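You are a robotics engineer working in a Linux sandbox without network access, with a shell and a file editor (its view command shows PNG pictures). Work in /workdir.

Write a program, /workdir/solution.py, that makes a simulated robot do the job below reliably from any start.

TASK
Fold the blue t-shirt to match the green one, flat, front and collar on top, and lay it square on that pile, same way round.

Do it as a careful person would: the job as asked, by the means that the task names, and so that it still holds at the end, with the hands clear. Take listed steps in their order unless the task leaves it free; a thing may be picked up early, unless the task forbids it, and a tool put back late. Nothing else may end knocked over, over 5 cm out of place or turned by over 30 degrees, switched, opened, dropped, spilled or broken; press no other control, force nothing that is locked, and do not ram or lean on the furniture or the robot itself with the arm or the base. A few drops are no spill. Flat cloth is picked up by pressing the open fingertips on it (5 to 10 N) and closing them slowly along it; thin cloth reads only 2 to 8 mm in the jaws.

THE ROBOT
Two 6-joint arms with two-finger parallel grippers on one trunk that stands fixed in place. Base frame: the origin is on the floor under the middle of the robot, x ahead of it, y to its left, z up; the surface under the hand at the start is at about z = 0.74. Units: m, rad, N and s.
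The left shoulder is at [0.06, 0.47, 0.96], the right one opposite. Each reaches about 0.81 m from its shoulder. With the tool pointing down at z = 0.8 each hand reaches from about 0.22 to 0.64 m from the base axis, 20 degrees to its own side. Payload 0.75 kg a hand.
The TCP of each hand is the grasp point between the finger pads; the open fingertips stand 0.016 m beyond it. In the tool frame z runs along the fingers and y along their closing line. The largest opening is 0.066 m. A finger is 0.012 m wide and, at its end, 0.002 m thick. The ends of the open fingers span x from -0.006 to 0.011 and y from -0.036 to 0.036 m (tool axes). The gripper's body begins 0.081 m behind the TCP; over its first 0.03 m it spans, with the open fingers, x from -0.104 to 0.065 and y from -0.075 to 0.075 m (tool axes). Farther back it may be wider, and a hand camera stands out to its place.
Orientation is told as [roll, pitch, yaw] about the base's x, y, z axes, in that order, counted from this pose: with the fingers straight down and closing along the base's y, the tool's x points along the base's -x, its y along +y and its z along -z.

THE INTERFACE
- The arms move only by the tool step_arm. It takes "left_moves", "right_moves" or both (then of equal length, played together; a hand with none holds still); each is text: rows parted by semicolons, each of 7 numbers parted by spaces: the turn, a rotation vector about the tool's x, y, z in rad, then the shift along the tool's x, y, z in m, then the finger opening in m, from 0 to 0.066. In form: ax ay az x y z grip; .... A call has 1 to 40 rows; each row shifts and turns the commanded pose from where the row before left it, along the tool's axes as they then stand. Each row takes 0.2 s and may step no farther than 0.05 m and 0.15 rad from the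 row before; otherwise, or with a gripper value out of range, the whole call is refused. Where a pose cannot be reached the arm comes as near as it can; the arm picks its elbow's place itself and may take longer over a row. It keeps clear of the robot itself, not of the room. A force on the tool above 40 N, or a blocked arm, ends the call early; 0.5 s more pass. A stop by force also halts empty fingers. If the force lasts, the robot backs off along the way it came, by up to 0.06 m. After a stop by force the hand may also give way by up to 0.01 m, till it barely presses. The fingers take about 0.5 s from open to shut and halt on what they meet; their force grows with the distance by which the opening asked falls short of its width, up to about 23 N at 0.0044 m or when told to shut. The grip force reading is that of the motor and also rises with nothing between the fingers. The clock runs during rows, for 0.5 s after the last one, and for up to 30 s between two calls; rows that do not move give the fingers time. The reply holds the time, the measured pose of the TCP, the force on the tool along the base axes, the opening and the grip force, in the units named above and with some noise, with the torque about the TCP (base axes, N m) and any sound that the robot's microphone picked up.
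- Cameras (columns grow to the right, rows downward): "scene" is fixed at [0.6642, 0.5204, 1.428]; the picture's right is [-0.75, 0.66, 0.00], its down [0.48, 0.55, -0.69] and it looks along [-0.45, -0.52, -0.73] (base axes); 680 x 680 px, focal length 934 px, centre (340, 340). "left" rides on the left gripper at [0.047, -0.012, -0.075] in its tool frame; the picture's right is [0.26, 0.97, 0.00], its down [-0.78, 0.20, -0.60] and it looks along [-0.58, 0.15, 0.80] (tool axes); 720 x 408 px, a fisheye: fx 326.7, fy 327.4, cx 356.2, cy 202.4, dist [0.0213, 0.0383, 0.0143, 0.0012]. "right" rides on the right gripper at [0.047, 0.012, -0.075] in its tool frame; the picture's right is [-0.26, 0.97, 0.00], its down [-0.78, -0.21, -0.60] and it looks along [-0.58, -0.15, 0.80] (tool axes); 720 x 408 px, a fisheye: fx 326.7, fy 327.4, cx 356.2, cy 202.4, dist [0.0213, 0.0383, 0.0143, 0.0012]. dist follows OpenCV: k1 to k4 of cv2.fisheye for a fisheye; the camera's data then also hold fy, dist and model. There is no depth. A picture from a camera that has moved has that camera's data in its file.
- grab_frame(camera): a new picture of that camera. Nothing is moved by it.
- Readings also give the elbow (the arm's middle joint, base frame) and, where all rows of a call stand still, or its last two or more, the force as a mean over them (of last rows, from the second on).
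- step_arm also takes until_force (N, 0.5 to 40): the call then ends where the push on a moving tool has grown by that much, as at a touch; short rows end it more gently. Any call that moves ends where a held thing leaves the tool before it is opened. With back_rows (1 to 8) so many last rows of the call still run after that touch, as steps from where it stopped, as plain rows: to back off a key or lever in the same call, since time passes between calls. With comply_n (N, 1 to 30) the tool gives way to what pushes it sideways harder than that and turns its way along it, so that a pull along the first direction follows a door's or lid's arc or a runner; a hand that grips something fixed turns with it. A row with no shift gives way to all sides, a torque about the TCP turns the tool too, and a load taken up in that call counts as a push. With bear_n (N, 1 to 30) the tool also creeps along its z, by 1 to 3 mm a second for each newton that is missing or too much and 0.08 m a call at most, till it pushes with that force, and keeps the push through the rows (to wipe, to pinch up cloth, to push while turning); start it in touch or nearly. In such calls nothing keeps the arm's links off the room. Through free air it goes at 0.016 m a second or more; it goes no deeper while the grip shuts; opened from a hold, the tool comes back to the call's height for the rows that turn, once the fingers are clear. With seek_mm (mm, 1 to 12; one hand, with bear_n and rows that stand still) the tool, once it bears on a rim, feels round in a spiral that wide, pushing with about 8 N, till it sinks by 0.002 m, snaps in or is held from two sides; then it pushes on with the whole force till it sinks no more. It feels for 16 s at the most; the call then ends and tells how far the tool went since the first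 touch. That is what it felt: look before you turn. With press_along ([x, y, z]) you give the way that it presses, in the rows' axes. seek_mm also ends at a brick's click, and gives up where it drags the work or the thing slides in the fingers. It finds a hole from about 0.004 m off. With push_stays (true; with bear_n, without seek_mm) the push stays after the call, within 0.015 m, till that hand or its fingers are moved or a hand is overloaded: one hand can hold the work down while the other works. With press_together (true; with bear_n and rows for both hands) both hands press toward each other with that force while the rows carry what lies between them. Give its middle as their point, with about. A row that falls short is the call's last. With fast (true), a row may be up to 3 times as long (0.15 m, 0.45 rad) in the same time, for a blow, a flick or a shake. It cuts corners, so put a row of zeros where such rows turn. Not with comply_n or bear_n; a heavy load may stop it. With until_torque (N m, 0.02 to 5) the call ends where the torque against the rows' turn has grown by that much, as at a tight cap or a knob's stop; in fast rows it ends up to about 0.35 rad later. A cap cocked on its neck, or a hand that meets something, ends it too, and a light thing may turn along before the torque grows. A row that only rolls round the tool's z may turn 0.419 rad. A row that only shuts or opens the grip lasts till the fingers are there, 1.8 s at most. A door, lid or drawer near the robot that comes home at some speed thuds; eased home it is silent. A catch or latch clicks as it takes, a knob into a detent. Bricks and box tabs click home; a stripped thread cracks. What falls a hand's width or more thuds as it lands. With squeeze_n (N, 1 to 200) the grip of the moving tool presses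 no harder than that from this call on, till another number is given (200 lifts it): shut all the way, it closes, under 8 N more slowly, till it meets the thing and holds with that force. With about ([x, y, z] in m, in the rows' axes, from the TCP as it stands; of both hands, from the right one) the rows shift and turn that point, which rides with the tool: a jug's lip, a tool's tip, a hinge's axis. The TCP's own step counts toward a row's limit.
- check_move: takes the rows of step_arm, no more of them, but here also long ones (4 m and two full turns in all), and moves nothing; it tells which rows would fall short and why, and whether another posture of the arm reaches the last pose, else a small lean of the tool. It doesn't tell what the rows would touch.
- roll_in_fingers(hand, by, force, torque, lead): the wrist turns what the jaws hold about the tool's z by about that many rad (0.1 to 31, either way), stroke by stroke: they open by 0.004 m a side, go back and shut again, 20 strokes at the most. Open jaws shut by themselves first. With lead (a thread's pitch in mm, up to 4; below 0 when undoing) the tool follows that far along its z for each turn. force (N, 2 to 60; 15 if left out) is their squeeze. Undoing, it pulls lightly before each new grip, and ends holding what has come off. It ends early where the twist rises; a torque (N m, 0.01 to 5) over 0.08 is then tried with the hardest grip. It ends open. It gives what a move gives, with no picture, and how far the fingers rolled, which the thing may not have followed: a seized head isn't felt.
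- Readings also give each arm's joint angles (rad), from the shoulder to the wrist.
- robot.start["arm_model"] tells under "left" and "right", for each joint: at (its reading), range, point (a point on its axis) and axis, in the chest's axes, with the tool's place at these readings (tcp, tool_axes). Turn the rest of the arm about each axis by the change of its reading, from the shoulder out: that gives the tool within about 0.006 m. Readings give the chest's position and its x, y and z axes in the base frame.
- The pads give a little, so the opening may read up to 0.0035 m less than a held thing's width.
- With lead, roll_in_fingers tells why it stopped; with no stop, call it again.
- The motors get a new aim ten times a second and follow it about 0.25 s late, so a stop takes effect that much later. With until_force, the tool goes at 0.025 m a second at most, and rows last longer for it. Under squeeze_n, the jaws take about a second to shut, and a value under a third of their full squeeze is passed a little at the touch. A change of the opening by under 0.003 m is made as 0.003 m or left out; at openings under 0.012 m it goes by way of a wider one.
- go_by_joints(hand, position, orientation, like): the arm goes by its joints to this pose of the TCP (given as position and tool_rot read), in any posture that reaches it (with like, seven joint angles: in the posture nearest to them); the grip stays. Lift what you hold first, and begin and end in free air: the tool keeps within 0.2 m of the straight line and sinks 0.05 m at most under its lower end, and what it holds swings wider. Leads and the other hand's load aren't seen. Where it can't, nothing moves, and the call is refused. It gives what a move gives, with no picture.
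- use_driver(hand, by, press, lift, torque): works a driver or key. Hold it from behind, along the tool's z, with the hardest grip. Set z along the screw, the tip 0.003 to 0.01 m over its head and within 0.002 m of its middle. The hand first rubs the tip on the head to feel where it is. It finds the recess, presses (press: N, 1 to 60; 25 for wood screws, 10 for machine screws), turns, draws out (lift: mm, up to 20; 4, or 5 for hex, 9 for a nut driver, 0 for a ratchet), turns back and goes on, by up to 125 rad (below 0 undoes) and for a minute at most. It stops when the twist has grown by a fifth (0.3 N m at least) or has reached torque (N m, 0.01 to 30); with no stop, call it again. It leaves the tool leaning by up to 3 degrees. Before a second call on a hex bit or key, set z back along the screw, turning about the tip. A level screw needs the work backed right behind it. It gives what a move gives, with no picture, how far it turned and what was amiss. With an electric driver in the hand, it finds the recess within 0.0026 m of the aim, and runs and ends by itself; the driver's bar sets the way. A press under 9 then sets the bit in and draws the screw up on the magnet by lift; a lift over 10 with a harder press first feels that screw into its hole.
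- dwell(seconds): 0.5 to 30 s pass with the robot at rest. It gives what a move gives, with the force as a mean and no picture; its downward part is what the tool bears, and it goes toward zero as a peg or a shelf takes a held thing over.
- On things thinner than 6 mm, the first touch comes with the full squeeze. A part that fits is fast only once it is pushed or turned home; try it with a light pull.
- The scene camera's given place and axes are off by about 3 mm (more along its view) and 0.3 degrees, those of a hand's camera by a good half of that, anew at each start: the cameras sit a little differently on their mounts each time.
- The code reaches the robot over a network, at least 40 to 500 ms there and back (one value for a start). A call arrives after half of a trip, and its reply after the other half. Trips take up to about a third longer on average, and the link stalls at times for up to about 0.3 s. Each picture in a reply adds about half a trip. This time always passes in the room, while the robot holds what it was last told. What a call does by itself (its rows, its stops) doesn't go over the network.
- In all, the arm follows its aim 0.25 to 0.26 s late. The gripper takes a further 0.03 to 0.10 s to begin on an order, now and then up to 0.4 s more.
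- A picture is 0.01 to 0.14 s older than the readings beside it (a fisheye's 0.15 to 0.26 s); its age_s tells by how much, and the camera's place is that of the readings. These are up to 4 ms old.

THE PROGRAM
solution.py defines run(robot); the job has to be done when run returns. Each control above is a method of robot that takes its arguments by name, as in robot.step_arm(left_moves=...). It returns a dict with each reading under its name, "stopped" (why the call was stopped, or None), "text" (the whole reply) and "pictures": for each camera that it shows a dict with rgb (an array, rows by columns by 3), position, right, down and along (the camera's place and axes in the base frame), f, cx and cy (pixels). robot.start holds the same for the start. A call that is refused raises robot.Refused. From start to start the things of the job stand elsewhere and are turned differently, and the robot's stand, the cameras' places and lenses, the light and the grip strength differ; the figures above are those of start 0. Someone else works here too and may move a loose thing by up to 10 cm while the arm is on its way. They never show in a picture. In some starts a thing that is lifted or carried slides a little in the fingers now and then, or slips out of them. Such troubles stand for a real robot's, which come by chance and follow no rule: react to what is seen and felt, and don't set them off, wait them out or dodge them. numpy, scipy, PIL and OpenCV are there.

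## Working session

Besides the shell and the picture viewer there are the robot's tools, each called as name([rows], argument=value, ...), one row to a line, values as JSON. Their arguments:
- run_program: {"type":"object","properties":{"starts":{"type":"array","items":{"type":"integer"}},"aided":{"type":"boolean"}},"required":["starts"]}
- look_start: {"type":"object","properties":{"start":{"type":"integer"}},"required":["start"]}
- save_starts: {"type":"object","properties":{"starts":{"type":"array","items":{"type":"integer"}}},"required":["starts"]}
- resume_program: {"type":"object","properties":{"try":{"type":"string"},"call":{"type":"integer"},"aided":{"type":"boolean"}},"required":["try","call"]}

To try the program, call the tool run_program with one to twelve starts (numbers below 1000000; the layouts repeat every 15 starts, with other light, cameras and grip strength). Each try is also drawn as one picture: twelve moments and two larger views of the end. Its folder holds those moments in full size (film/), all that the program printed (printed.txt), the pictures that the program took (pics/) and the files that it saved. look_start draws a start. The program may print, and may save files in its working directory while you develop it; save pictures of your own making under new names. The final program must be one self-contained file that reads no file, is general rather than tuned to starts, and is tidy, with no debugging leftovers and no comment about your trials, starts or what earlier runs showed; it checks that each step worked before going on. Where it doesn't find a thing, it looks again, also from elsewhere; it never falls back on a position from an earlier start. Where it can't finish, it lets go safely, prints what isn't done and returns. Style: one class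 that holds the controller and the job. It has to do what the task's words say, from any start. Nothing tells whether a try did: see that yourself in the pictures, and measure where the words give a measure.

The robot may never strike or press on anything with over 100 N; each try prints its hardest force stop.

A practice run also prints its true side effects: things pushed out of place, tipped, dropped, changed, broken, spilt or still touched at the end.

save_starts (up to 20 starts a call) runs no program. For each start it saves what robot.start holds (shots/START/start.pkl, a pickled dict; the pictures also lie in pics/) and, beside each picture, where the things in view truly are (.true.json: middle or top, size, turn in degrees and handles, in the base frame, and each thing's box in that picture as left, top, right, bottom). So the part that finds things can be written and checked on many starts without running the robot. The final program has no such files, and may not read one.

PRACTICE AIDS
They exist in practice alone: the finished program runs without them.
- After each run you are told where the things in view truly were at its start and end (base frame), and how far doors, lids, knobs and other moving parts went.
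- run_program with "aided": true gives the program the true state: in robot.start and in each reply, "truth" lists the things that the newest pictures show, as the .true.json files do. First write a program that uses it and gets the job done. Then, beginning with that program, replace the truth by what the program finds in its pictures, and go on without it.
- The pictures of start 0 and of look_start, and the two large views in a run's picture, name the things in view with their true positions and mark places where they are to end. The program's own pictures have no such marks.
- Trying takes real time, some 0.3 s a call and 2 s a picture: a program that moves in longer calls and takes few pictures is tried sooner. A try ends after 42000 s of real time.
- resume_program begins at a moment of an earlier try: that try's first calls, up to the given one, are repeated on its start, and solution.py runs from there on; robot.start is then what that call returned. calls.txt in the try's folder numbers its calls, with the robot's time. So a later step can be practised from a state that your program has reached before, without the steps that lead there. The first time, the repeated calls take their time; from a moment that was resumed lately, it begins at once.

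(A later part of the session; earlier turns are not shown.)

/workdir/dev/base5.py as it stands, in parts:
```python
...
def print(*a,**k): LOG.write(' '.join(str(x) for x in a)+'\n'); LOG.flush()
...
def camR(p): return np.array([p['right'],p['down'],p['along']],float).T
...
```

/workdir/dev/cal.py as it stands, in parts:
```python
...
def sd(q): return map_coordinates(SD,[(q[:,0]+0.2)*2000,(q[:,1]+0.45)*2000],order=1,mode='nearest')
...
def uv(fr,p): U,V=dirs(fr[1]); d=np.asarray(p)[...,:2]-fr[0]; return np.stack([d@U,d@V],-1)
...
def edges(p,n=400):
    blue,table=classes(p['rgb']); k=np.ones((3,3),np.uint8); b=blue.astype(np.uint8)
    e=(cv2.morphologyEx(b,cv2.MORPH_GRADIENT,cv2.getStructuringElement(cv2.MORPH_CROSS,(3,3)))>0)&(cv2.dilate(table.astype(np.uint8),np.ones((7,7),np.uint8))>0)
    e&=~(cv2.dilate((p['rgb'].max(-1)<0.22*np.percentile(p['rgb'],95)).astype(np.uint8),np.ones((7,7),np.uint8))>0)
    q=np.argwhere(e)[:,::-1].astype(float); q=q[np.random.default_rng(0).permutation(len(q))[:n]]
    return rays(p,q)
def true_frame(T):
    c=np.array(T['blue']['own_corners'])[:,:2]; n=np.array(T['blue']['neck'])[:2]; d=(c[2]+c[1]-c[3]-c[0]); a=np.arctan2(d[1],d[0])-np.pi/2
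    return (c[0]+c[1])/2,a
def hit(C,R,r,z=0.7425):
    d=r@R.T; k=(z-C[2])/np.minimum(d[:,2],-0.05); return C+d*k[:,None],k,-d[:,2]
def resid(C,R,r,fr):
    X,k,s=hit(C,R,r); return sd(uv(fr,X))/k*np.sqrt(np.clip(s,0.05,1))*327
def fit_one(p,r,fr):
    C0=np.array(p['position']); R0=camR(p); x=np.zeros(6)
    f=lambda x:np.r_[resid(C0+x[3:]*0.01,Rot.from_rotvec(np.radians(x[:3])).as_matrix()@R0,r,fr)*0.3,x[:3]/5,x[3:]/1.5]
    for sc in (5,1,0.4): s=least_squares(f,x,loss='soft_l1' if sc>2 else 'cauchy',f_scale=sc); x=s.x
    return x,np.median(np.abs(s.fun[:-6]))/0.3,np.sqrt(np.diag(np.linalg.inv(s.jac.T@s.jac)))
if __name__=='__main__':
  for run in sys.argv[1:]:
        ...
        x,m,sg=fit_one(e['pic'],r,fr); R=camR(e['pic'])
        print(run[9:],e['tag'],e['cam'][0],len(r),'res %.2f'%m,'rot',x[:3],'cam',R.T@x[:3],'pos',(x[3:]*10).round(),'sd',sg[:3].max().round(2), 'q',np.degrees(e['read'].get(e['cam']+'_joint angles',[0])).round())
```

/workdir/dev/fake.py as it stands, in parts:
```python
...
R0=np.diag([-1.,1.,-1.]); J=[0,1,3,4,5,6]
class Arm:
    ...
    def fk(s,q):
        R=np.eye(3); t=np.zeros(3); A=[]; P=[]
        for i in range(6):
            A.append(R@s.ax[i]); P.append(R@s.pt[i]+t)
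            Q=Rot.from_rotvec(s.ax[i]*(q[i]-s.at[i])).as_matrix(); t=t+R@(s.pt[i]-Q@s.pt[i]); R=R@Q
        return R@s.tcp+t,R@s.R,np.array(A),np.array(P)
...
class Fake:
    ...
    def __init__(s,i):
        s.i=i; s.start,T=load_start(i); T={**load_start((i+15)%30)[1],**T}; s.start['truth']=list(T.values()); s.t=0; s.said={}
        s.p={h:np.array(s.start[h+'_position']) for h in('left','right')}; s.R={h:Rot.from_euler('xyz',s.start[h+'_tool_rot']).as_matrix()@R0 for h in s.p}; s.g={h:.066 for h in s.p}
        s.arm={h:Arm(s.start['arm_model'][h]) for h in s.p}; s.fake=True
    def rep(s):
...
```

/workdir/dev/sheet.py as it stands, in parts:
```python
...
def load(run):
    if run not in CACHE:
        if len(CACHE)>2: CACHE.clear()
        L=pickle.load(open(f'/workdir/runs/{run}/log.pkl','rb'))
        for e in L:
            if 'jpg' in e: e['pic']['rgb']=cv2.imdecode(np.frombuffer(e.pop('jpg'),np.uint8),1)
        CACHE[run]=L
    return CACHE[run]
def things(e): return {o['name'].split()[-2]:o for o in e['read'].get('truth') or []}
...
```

```bash
cd /workdir/dev; time python3 cal.py 011_start0 011_start3 2>&1 | head -80; ls ../runs/010_start7 ../runs/011_start0
```

```text
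0 start s 400 res 0.18 rot [-0.15  0.09  0.06] cam [ 0.17 -0.06 -0.03] pos [ 1. -3. -6.] sd 1.0 q [0.]
0 start r 400 res 0.54 rot [ 0.   -5.35  7.33] cam [-5.27  5.41 -5.04] pos [-12.   0. -10.] sd 0.35 q [62. 26.  0. 75.  0. 80. 62.]
0 start l 400 res 0.50 rot [ 2.41 -0.04  0.06] cam [-0.65  1.91  1.32] pos [-0.  1.  3.] sd 0.68 q [13.  8.  0. 94.  0. 79. 13.]
0 l0 l 400 res 0.60 rot [ 1.48 -2.08  3.24] cam [ 1.65  3.77 -0.32] pos [-30.  -4.   2.] sd 1.18 q [0.]
0 l1 l 400 res 0.59 rot [ 1.88 -0.98  0.9 ] cam [0.09 2.24 0.51] pos [4. 1. 5.] sd 0.57 q [0.]
0 l2 l 400 res 0.61 rot [ 1.88 -0.97  1.6 ] cam [-1.63  2.09 -0.13] pos [-5.  3.  1.] sd 0.76 q [0.]
0 l3 l 400 res 0.56 rot [ 1.76 -0.2   0.07] cam [-1.61  0.51  0.55] pos [-4.  9. -2.] sd 1.05 q [0.]
0 l4 l 400 res 0.46 rot [2.08 0.79 0.64] cam [-2.21  0.45 -0.54] pos [ 2.  1. -3.] sd 0.85 q [0.]
0 l5 l 400 res 0.60 rot [2.17 0.38 0.86] cam [-0.19  2.29  0.56] pos [ 3. -2.  3.] sd 1.35 q [0.]
0 l6 l 400 res 0.76 rot [1.17 1.61 0.96] cam [ 1.61  1.51 -0.08] pos [ 5. -0.  8.] sd 1.27 q [0.]
0 l7 l 400 res 0.71 rot [ 1.1   0.86 -0.91] cam [ 1.32 -0.36  0.96] pos [ 1. -0. -3.] sd 0.37 q [0.]
0 l8 l 400 res 0.57 rot [1.59 0.42 1.68] cam [ 1.97  1.26 -0.2 ] pos [-16.  -9.  -3.] sd 0.51 q [0.]
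0 l9 l 322 res 0.50 rot [ 0.99  1.66 -0.96] cam [ 1.45 -1.26 -0.98] pos [ 5. -2. -2.] sd 0.5 q [0.]
0 l10 l 400 res 0.57 rot [1.33 0.94 1.35] cam [ 0.64 -0.03 -2.02] pos [-3.  5. -1.] sd 0.27 q [0.]
0 l11 l 400 res 0.51 rot [ 0.84 -0.72 -0.62] cam [-0.02  0.    1.26] pos [3. 2. 5.] sd 0.26 q [0.]
0 l12 l 400 res 0.62 rot [2.27 1.55 1.02] cam [ 2.39  0.89 -1.43] pos [-11.  -8.  -0.] sd 0.43 q [0.]
0 l13 l 400 res 0.51 rot [ 1.48 -1.68  2.05] cam [1.46 2.65 0.26] pos [-23.  -6.   1.] sd 1.19 q [0.]
0 r0 r 388 res 0.40 rot [-5.06 -5.17  2.38] cam [ 1.03  2.74 -7.03] pos [-8.  9.  4.] sd 1.61 q [0.]
0 r1 r 294 res 0.51 rot [-3.89 -7.9   5.12] cam [-2.27  4.3  -8.94] pos [ 1. -1.  4.] sd 1.57 q [0.]
0 r2 r 400 res 0.48 rot [ -7.25 -12.63   0.14] cam [ -6.88   5.51 -11.6 ] pos [-56.  53. -13.] sd 2.57 q [0.]
0 r3 r 400 res 0.54 rot [-5.25 -9.7   2.93] cam [-2.69  7.14 -8.49] pos [-16.  21.   1.] sd 0.63 q [0.]
0 r4 r 400 res 0.64 rot [-2.47 -9.01  3.77] cam [ 1.36  8.32 -5.51] pos [-18.   6.   2.] sd 0.51 q [0.]
0 r5 r 400 res 0.78 rot [-1.8  -6.46  4.92] cam [-5.37  4.26 -4.7 ] pos [-11.   7.  -8.] sd 0.71 q [0.]
0 r6 r 400 res 0.74 rot [-2.07 -6.17  6.63] cam [-4.93  4.02 -6.78] pos [-10.   2. -11.] sd 0.32 q [0.]
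0 r7 r 396 res 0.64 rot [-4.17 -4.62  5.43] cam [-2.06  2.7  -7.53] pos [-9. 14. -0.] sd 0.58 q [0.]
0 r8 r 283 res 0.59 rot [-7.17 -6.96  3.01] cam [ 4.47  2.03 -9.21] pos [-18.  15.   6.] sd 0.7 q [0.]
0 r9 r 400 res 0.60 rot [-1.95 -6.64  7.  ] cam [ 1.39  3.45 -9.11] pos [ 1. -0. -8.] sd 0.32 q [0.]
0 r10 r 392 res 0.43 rot [-1.32 -4.09  5.79] cam [ 2.98  2.5  -6.07] pos [5. 3. 5.] sd 0.43 q [0.]
0 r11 r 323 res 1.10 rot [21.96 -6.98 15.01] cam [-15.62  21.95   5.53] pos [  16. -194.  -76.] sd 0.81 q [0.]
0 r12 r 400 res 0.48 rot [-3.48 -5.35  4.53] cam [ 2.56  2.33 -7.02] pos [ 3. 19. -6.] sd 0.46 q [0.]
0 r13 r 367 res 0.47 rot [-5.78 -6.19  3.5 ] cam [ 0.89  3.55 -8.4 ] pos [-6. 20.  3.] sd 1.51 q [0.]
0 end s 400 res 0.15 rot [-0.21  0.09  0.04] cam [ 0.22 -0.08  0.02] pos [ 0. -2. -7.] sd 0.99 q [0.]
3 start s 400 res 0.25 rot [-0.29 -0.44  0.32] cam [ 0.52 -0.22 -0.24] pos [-6. -1.  1.] sd 0.56 q [0.]
3 start r 400 res 0.56 rot [ 1.81  0.33 -0.45] cam [0.78 1.08 1.34] pos [-1. -4.  3.] sd 0.64 q [ 63.  33.   0.  42.   0. 107.  62.]
3 start l 400 res 0.63 rot [-4.14 -0.61  1.78] cam [ 0.49 -2.31 -3.89] pos [-2.  1.  2.] sd 0.67 q [19. -0.  0. 99.  0. 82. 19.]
3 l0 l 400 res 0.71 rot [-4.21 -1.38  0.35] cam [-4.42  0.41 -0.17] pos [-7.  1. -3.] sd 0.84 q [0.]
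3 l1 l 400 res 0.63 rot [-4.41 -0.06 -0.21] cam [-2.28 -3.19 -2.05] pos [-2.  2.  2.] sd 0.65 q [0.]
3 l2 l 400 res 0.58 rot [-5.62 -0.27 -0.41] cam [ 1.14 -5.1  -2.12] pos [-8. 18.  4.] sd 0.8 q [0.]
3 l3 l 400 res 0.52 rot [-4.64 -1.4  -0.4 ] cam [ 3.25 -3.53 -0.82] pos [-16.  12.   3.] sd 0.9 q [0.]
3 l4 l 400 res 0.55 rot [-3.95 -1.61  0.67] cam [ 4.27 -0.43 -0.53] pos [-12.   4.   7.] sd 0.89 q [0.]
3 l5 l 400 res 0.57 rot [-4.4  -1.41  2.77] cam [-0.2  -2.16 -4.93] pos [-2.  2. -3.] sd 0.95 q [0.]
3 l6 l 400 res 0.51 rot [-12.58   3.19  -0.29] cam [  3.2  -10.3   -7.23] pos [15. 41.  9.] sd 1.01 q [0.]
3 l7 l 400 res 0.71 rot [-1.25 -2.25  5.96] cam [-3.33  4.91 -2.66] pos [-13. -11.   8.] sd 0.4 q [0.]
3 l8 l 400 res 0.55 rot [-3.23 -3.63  3.04] cam [-4.34  3.3   1.78] pos [-11.   7.   4.] sd 0.34 q [0.]
3 l9 l 391 res 0.59 rot [-1.39 -3.3   3.54] cam [-2.55  4.1   1.41] pos [ 2.  6. -2.] sd 0.36 q [0.]
3 l10 l 400 res 0.57 rot [-4.64 -1.75  2.98] cam [-3.22  4.74  0.8 ] pos [-5.  4. -4.] sd 0.33 q [0.]
3 l11 l 400 res 0.52 rot [-3.6   2.1   2.82] cam [-0.74  0.47 -4.96] pos [-7. -3.  5.] sd 0.26 q [0.]
3 l12 l 400 res 0.67 rot [-2.24 -2.77  3.66] cam [-3.28  3.82  0.89] pos [ -6. -10.   7.] sd 0.51 q [0.]
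3 l13 l 400 res 0.68 rot [-4.53 -1.55 -0.01] cam [-4.78  0.27  0.19] pos [-8. -2. -4.] sd 0.87 q [0.]
3 r0 r 400 res 0.46 rot [-0.01  1.23 -0.96] cam [ 0.7  -0.54  1.29] pos [-8. 13. 10.] sd 1.86 q [0.]
3 r1 r 383 res 0.46 rot [-2.22 -1.92 -2.55] cam [-1.07 -3.17 -1.98] pos [-36.  41.  14.] sd 1.46 q [0.]
3 r2 r 400 res 0.42 rot [ 1.19  0.8  -0.54] cam [0.21 0.02 1.52] pos [-1. -0. 12.] sd 0.73 q [0.]
3 r3 r 400 res 0.54 rot [ 1.57  0.53 -0.45] cam [1.1  0.09 1.32] pos [ 3. -7.  5.] sd 0.55 q [0.]
3 r4 r 400 res 0.57 rot [ 2.94  0.39 -0.34] cam [ 2.66 -1.17  0.67] pos [ -1. -16.   0.] sd 0.54 q [0.]
3 r5 r 400 res 0.64 rot [ 1.81  0.48 -1.41] cam [0.74 0.3  2.2 ] pos [ 1. -0.  2.] sd 0.79 q [0.]
3 r6 r 400 res 0.75 rot [ 2.75 -0.9  -1.16] cam [-0.99  1.42  2.59] pos [-4. -1.  2.] sd 0.44 q [0.]
3 r7 r 400 res 0.66 rot [ 1.78  0.76 -2.33] cam [-0.23 -1.24  2.75] pos [-5.  4.  3.] sd 0.6 q [0.]
3 r8 r 400 res 0.61 rot [ 0.98 -0.63 -2.11] cam [-1.39 -1.94  0.3 ] pos [-9. -2.  7.] sd 0.29 q [0.]
3 r9 r 400 res 0.58 rot [ 1.54  0.83 -1.42] cam [-1.51 -0.66  1.55] pos [ 6. -2.  0.] sd 0.33 q [0.]
3 r10 r 400 res 0.48 rot [ 1.32  1.53 -1.03] cam [-1.95 -0.24  1.14] pos [ 6. -4.  4.] sd 0.4 q [0.]
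3 r11 r 400 res 0.62 rot [ 1.06  1.24 -0.57] cam [0.18 0.02 1.71] pos [-4. -0.  7.] sd 0.33 q [0.]
3 r12 r 391 res 0.62 rot [ 0.7   1.05 -1.59] cam [-0.69 -0.98  1.64] pos [-0. 12.  1.] sd 0.4 q [0.]
3 r13 r 382 res 0.46 rot [ 0.56  1.54 -0.35] cam [0.13 0.01 1.67] pos [-4. 11.  4.] sd 1.46 q [0.]
3 end s 400 res 0.25 rot [-0.28 -0.42  0.31] cam [ 0.5  -0.21 -0.24] pos [-5. -1.  1.] sd 0.56 q [0.]
../runs/010_start7:
calls.txt
film.png
log.txt
printed.txt
solution.py

../runs/011_start0:
calls.txt
film
film.png
log.pkl
log.txt
pics
printed.txt
solution.py
real	0m5.910s
user	0m5.949s
sys	0m0.173s
```

```bash
cd /workdir/dev; cat > cal2.py <<'E'
from cal import *
from fake import Arm,R0,J
def model_fk(arm,q,dq):
    return arm.fk(q+dq)
def data(run,h):
    L=load(run); fr=true_frame(things(L[0]) if 'blue' in things(L[0]) else things(L[3])); arm=Arm(L[0]['read']['arm_model'][h]); D=[]
    for e in L:
        if e['cam']!=h: continue
        l=e['last'] or e['read']; q=np.array(l[h+'_joint angles'])[J]
        r=edges(e['pic'],150); C=np.array(e['pic']['position']); R=camR(e['pic'])
        X,k,s=hit(C,R,r); r=r[(np.abs(sd(uv(fr,X)))<0.1)&(s>0.3)]
        if len(r)<40: continue
        p,Q,A,Pt=arm.fk(q); Rt=Rot.from_euler('xyz',l[h+'_tool_rot']).as_matrix()@R0
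        D.append(dict(tag=e['tag'],q=q,r=r,C=C,R=R,p=np.array(l[h+'_position']),Q=Rt,A=A,P=Pt,fkerr=p-l[h+'_position']))
    return fr,D
def grav(d):
    # gravity moment about each joint of masses at the elbow, wrist and gripper
    pts=[(d['P'][2],1.0,2),(d['P'][4],0.8,4),(d['p']-0.1*d['Q'][:,2],1.0,6)]
    return np.array([sum(m*np.cross(x-d['P'][i],[0,0,-1])@d['A'][i] for x,m,n in pts if i<n) for i in range(6)])
def err(d,x,kind):
    """rotation vector (base) and shift of the tcp"""
    w=np.zeros(3); t=np.zeros(3); i=0
    if 'j' in kind:
        dq=np.radians(x[i:i+6]); i+=6
        if 'g' in kind: dq=dq+np.radians(x[i:i+6])*grav(d)*np.array([1,2,3,10,10,10]); i+=6
        w=w+dq@d['A']
        if 'n' not in kind: t=t+dq@np.cross(d['A'],d['p']-d['P'])
    if 't' in kind: w=w+d['Q']@np.radians(x[i:i+3]); t=t+d['Q']@x[i+3:i+6]*0.003; i+=6
    if 'b' in kind: w=w+np.radians(x[i:i+3]); t=t+x[i+3:i+6]*0.003; i+=6
    return w,t
def res(D,fr,x,kind):
    out=[]
    for d in D:
        w,t=err(d,x,kind); E=Rot.from_rotvec(w).as_matrix()
        out.append(resid(d['p']+t+E@(d['C']-d['p']),E@d['R'],d['r'],fr))
    return out
def fit(D,fr,kind):
    n=6*sum(c in kind for c in 'jgtb'); x=np.zeros(n)
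    f=lambda x:np.r_[np.concatenate(res(D,fr,x,kind))*0.2,x/4]
    for sc in (5,1,0.5): x=least_squares(f,x,loss='soft_l1' if sc>2 else 'cauchy',f_scale=sc).x
    return x
if __name__=='__main__':
  for run in sys.argv[1:]:
    for h in ('left','right'):
        fr,D=data(run,h)
        for kind in ('t','b','tb','j','jt','jgt','jnt','jgtb'):
            x=fit(D,fr,kind); r=res(D,fr,x,kind)
            print(run[9:],h[0],kind.ljust(5),'med %.2f'%np.median([np.median(np.abs(a)) for a in r]),np.round([np.median(np.abs(a)) for a in r]).astype(int),x.round(1))
E
time python3 cal2.py 011_start0 011_start3 011_start6
```

```text
0 l t     med 5.92 [ 7  3  8  4  6  6  2  2 15  6 10 12  1 16  3] [ 0.1 -0.1  1.6 -0.1  2.8 -1.7]
0 l b     med 3.16 [ 3  3  5  1  3  1  1  1 10  5  4  2  6  7  3] [ 2.5 -0.5  0.2 -1.4  0.   2.3]
0 l tb    med 1.48 [2 2 2 1 1 1 1 1 7 1 2 1 5 2 1] [-0.  -0.4 -3.7 -0.6 -0.1 -0.7  2.9 -1.5 -2.9 -3.  -0.4 -0.1]
0 l j     med 1.20 [1 1 4 1 2 1 1 1 5 1 2 1 1 1 1] [ 0.8 -0.1 -0.5 -2.4  1.   1.9]
0 l jt    med 1.23 [1 1 2 1 1 1 1 2 2 1 2 1 1 1 1] [  0.9   0.7  -0.3  -2.3   0.4 101.1  -0.1  -0.1  99.3  -0.4   0.2  -2.4]
0 l jgt   med 1.25 [1 1 2 1 1 1 1 2 2 1 1 1 1 1 1] [ 1.   0.7 -1.6 -2.4  0.5  3.1 -0.  -0.1  0.8 -0.1  0.6 -0.2 -0.2 -0.4  1.2 -0.1  0.1 -1.5]
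0 l jnt   med 1.26 [1 1 3 1 1 1 1 1 6 1 2 1 1 2 1] [ 1.5 -0.2 -0.2 -2.6  1.   2.1 -0.2 -0.2 -0.4  0.2 -0.2 -0.9]
0 l jgtb  med 1.07 [1 1 1 1 1 1 1 1 2 1 1 1 1 1 1] [ 0.5 -1.9 -1.1 -2.5  0.4  2.9  0.   0.4  1.6  0.4  1.3 -0.2 -0.3 -0.5  0.7  0.4 -0.3 -0.5 -0.4  0.1 -0.9  2.8 -1.2 -0.7]
0 r t     med 7.81 [ 9  3  8  1  3 10  7  6  2 11 18 19 12 19  3] [ 0.1 -2.1 -8.9 -0.4  2.   2.2]
0 r b     med 3.74 [ 5  4  7 10  9  6  2  1  4  2  2  4  3  3  3] [-3.1 -8.7  7.1 -3.9  3.4 -3. ]
0 r tb    med 2.82 [2 3 6 1 1 4 2 2 4 3 7 1 5 3 2] [-0.5 -0.1 -4.2  0.1  1.6 -0.6 -2.1 -5.9  2.  -2.4  2.5 -1.6]
0 r j     med 2.67 [2 3 2 1 3 4 3 3 4 3 2 2 1 3 2] [ 1.8 -0.3  0.5 -4.1 -1.9 -6. ]
0 r jt    med 1.61 [1 3 2 1 2 4 2 2 3 1 2 1 1 1 1] [ 1.6 -0.2  0.2 -4.1 -1.5  0.9  0.  -0.4 -6.5  0.9  1.9  0.2]
0 r jgt   med 1.47 [1 2 2 1 2 4 2 2 2 1 1 1 1 1 1] [  1.7  -5.3   7.3  -4.3  -3.3   0.3  -0.    1.4  -2.5  -0.2   1.2 -48.3  -0.2   0.2  -5.8  -0.3   2.    1. ]
0 r jnt   med 1.74 [1 3 3 1 2 5 2 1 3 2 1 1 3 2 2] [ 2.5  0.4  0.4 -4.5 -3.  -0.1  0.3 -0.4 -4.2  0.7  3.5  0.7]
0 r jgtb  med 1.39 [1 2 2 1 2 4 2 2 2 1 1 1 1 1 1] [  1.   -3.9   6.6  -3.8  -3.2   0.3   0.    1.   -2.    0.5   1.3 -54.   -0.3   0.2  -5.6  -0.9   1.8   1.3   0.2  -1.3   0.2  -2.6   2.    2.2]
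3 l t     med 12.69 [ 8 12 11 13 13 15  6  2 17 14  6 25  7 19 13] [ 0.6 -0.2 -1.8  0.3 -3.1 -4.4]
3 l b     med 2.04 [ 1  1  3  2  2  2  1  2 12  8 13  4  6 10  1] [-4.4  1.2  2.9  3.6  0.   0. ]
3 l tb    med 1.83 [ 1  2  3  2  3  1  1  2 13  3  9  2 10  2  2] [-0.3  0.8  2.8 -1.2  0.7 -8.5 -4.8  0.8  5.1  2.  -0.2 -7.5]
3 l j     med 1.60 [1 2 2 1 2 2 1 2 1 3 2 1 3 1 3] [-1.3 -1.   0.9  3.8 -1.7 -0. ]
3 l jt    med 1.11 [1 1 1 1 2 2 1 1 1 2 1 1 1 1 1] [-0.8 -0.6  0.4  3.6 -1.5  0.9  0.  -0.9  0.9  2.1  0.9  0.4]
3 l jgt   med 0.92 [1 1 1 1 1 1 1 1 1 1 1 1 1 1 1] [-1.1 -1.8  0.4  3.9 -1.5  0.4  0.   0.5  0.2  1.1  0.6  0.2 -0.2 -1.   0.3  1.4  0.5  1.2]
3 l jnt   med 1.28 [1 1 1 1 2 1 2 1 4 1 1 1 1 1 1] [-0.7  0.5  0.5  4.5 -3.1  0.5 -0.4 -0.2  0.5 -0.1 -0.  -0.7]
3 l jgtb  med 0.86 [1 1 1 1 1 0 1 1 1 1 1 1 1 1 1] [-0.8  0.3 -0.1  3.6 -1.6  0.  -0.  -0.1 -0.3  0.7  0.5  0.1 -0.4 -0.5 -0.  -0.2  0.   0.6 -0.5 -0.   0.4 -3.   1.7  0.1]
3 r t     med 2.53 [3 1 2 3 2 8 3 2 1 4 4 8 1 3 1] [-0.5 -1.4  1.8  1.1  2.  -1.5]
3 r b     med 1.37 [1 1 1 2 2 1 1 3 3 1 1 1 1 1 2] [ 1.5  0.7 -0.9  0.3 -0.1  0.8]
3 r tb    med 1.24 [1 1 2 1 1 1 1 2 1 2 1 1 1 2 2] [-0.   0.3  0.3 -0.8  0.9 -2.3  1.7  0.5 -1.  -0.1 -0.2 -1.1]
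3 r j     med 1.29 [1 1 1 1 2 1 1 2 3 1 1 2 1 2 1] [-0.3 -0.7  0.6  1.1 -0.7  0.3]
3 r jt    med 1.16 [1 1 2 1 1 1 1 2 2 1 1 1 1 2 1] [-0.3 -0.2  0.2  1.  -0.7  0.3 -0.1 -0.2  0.3  0.2  0.7 -1.4]
3 r jgt   med 1.07 [1 1 2 1 1 1 1 2 2 1 1 1 1 2 1] [-0.3 -2.   1.6  1.1 -1.1  0.  -0.   0.3 -0.1  0.5  0.3  0.1 -0.1 -0.   0.5 -0.3  0.7 -0.1]
3 r jnt   med 1.21 [1 1 2 1 1 2 1 2 2 1 1 1 1 2 1] [-0.8  0.   0.   1.3 -0.9  0.1 -0.  -0.   0.1 -0.4  1.1 -1.6]
3 r jgtb  med 1.03 [0 1 2 1 1 2 1 2 1 1 1 1 1 1 1] [ 0.2 -1.8  2.3  0.8 -0.7  0.1  0.   0.3 -0.7  1.   0.4  0.  -0.2  0.   0.1 -0.6  0.4 -0.4  0.5 -0.  -1.1  0.7 -0.4  0. ]
6 l t     med 3.20 [3 3 3 2 4 4 2 1 3 9 9 2 6 6 3] [ 0.1 -0.6 -1.3  0.4  1.3  1.2]
6 l b     med 2.54 [3 2 2 3 4 3 2 3 3 2 6 2 4 2 2] [ 0.3  1.2  1.7 -0.6  0.4  3.3]
6 l tb    med 1.32 [1 1 1 1 1 1 1 1 5 1 4 1 7 1 1] [-0.4 -0.8 -1.  -0.2 -0.1  4.9  0.3  1.   0.6 -0.5  1.   5.4]
6 l j     med 1.53 [2 2 1 1 1 2 1 1 2 3 3 2 1 1 3] [-0.7  0.2 -0.9  0.5  1.7  1.5]
6 l jt    med 0.93 [1 1 1 1 1 1 1 1 1 1 1 1 2 1 1] [-0.6 -0.  -0.1  0.5  1.1  1.6 -0.3 -0.5 -0.  -0.8 -0.   0.5]
6 l jgt   med 0.91 [1 1 1 1 1 1 1 1 1 1 1 1 1 1 1] [-0.5  1.  -0.4  0.4  1.3  1.4 -0.  -0.4 -0.1 -0.5  0.   0.1 -0.2 -0.5 -0.2 -0.6  0.2  0.4]
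6 l jnt   med 1.01 [1 1 1 1 1 1 1 1 1 2 2 1 1 1 1] [-1.2 -0.6 -0.6  0.3  2.5  1.4 -0.  -0.7  0.2 -0.1  0.8  0.3]
6 l jgtb  med 0.69 [1 1 1 1 1 1 1 1 1 1 1 1 1 1 1] [-0.  -0.1  0.8  0.4  1.3  1.  -0.  -0.1 -0.3  0.2  0.   0.  -0.  -0.3 -0.7 -0.7  0.6  0.8 -0.3 -0.4  0.2  1.4  0.7  0.2]
6 r t     med 1.86 [2 1 2 1 2 2 1 1 2 4 2 2 2 2 1] [ 0.6 -0.8 -4.8 -0.   1.3  0.4]
6 r b     med 2.78 [6 1 1 4 5 2 5 3 1 2 3 5 3 5 1] [-1.2 -3.5  4.1 -2.5  2.   0.1]
6 r tb    med 0.98 [1 1 1 1 1 1 1 1 2 1 2 1 2 1 1] [ 0.2  0.2 -4.4 -0.8  0.6 -1.4  0.7 -1.2  0.3 -1.1 -0.2 -1.5]
6 r j     med 1.05 [1 1 1 1 1 1 1 1 1 2 1 1 1 1 1] [ 0.3 -0.4  0.1 -0.3 -0.4 -5. ]
6 r jt    med 0.85 [1 1 1 1 1 1 1 1 2 1 1 1 1 1 1] [ 0.3 -0.2  0.1 -0.3 -0.6 -0.6  0.3 -0.5 -4.2  0.7  0.4 -0.2]
6 r jgt   med 0.75 [1 1 1 1 1 1 1 1 1 1 1 1 1 1 1] [ 0.3 -1.3  2.1 -0.3 -0.4 -4.2  0.   0.3 -1.1  0.8  0.2 -0.6  0.4 -0.4 -0.6  0.4  0.5  0.7]
6 r jnt   med 0.91 [1 1 1 1 1 1 1 1 2 1 1 1 1 1 1] [ 0.6  0.1  0.1 -0.2 -1.  -0.8  0.5 -0.3 -3.8  0.3  1.  -0.6]
6 r jgtb  med 0.67 [1 1 1 1 1 1 1 1 1 1 1 1 1 1 1] [ 0.5 -0.3  1.  -0.5 -0.1 -4.5 -0.   0.1 -0.9  0.1 -0.2 -0.4  0.4  0.  -0.5 -0.8  0.6 -1.2  0.4  0.1 -0.7 -0.9 -1.3 -2.3]
real	1m8.001s
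user	2m1.160s
sys	0m0.291s
```

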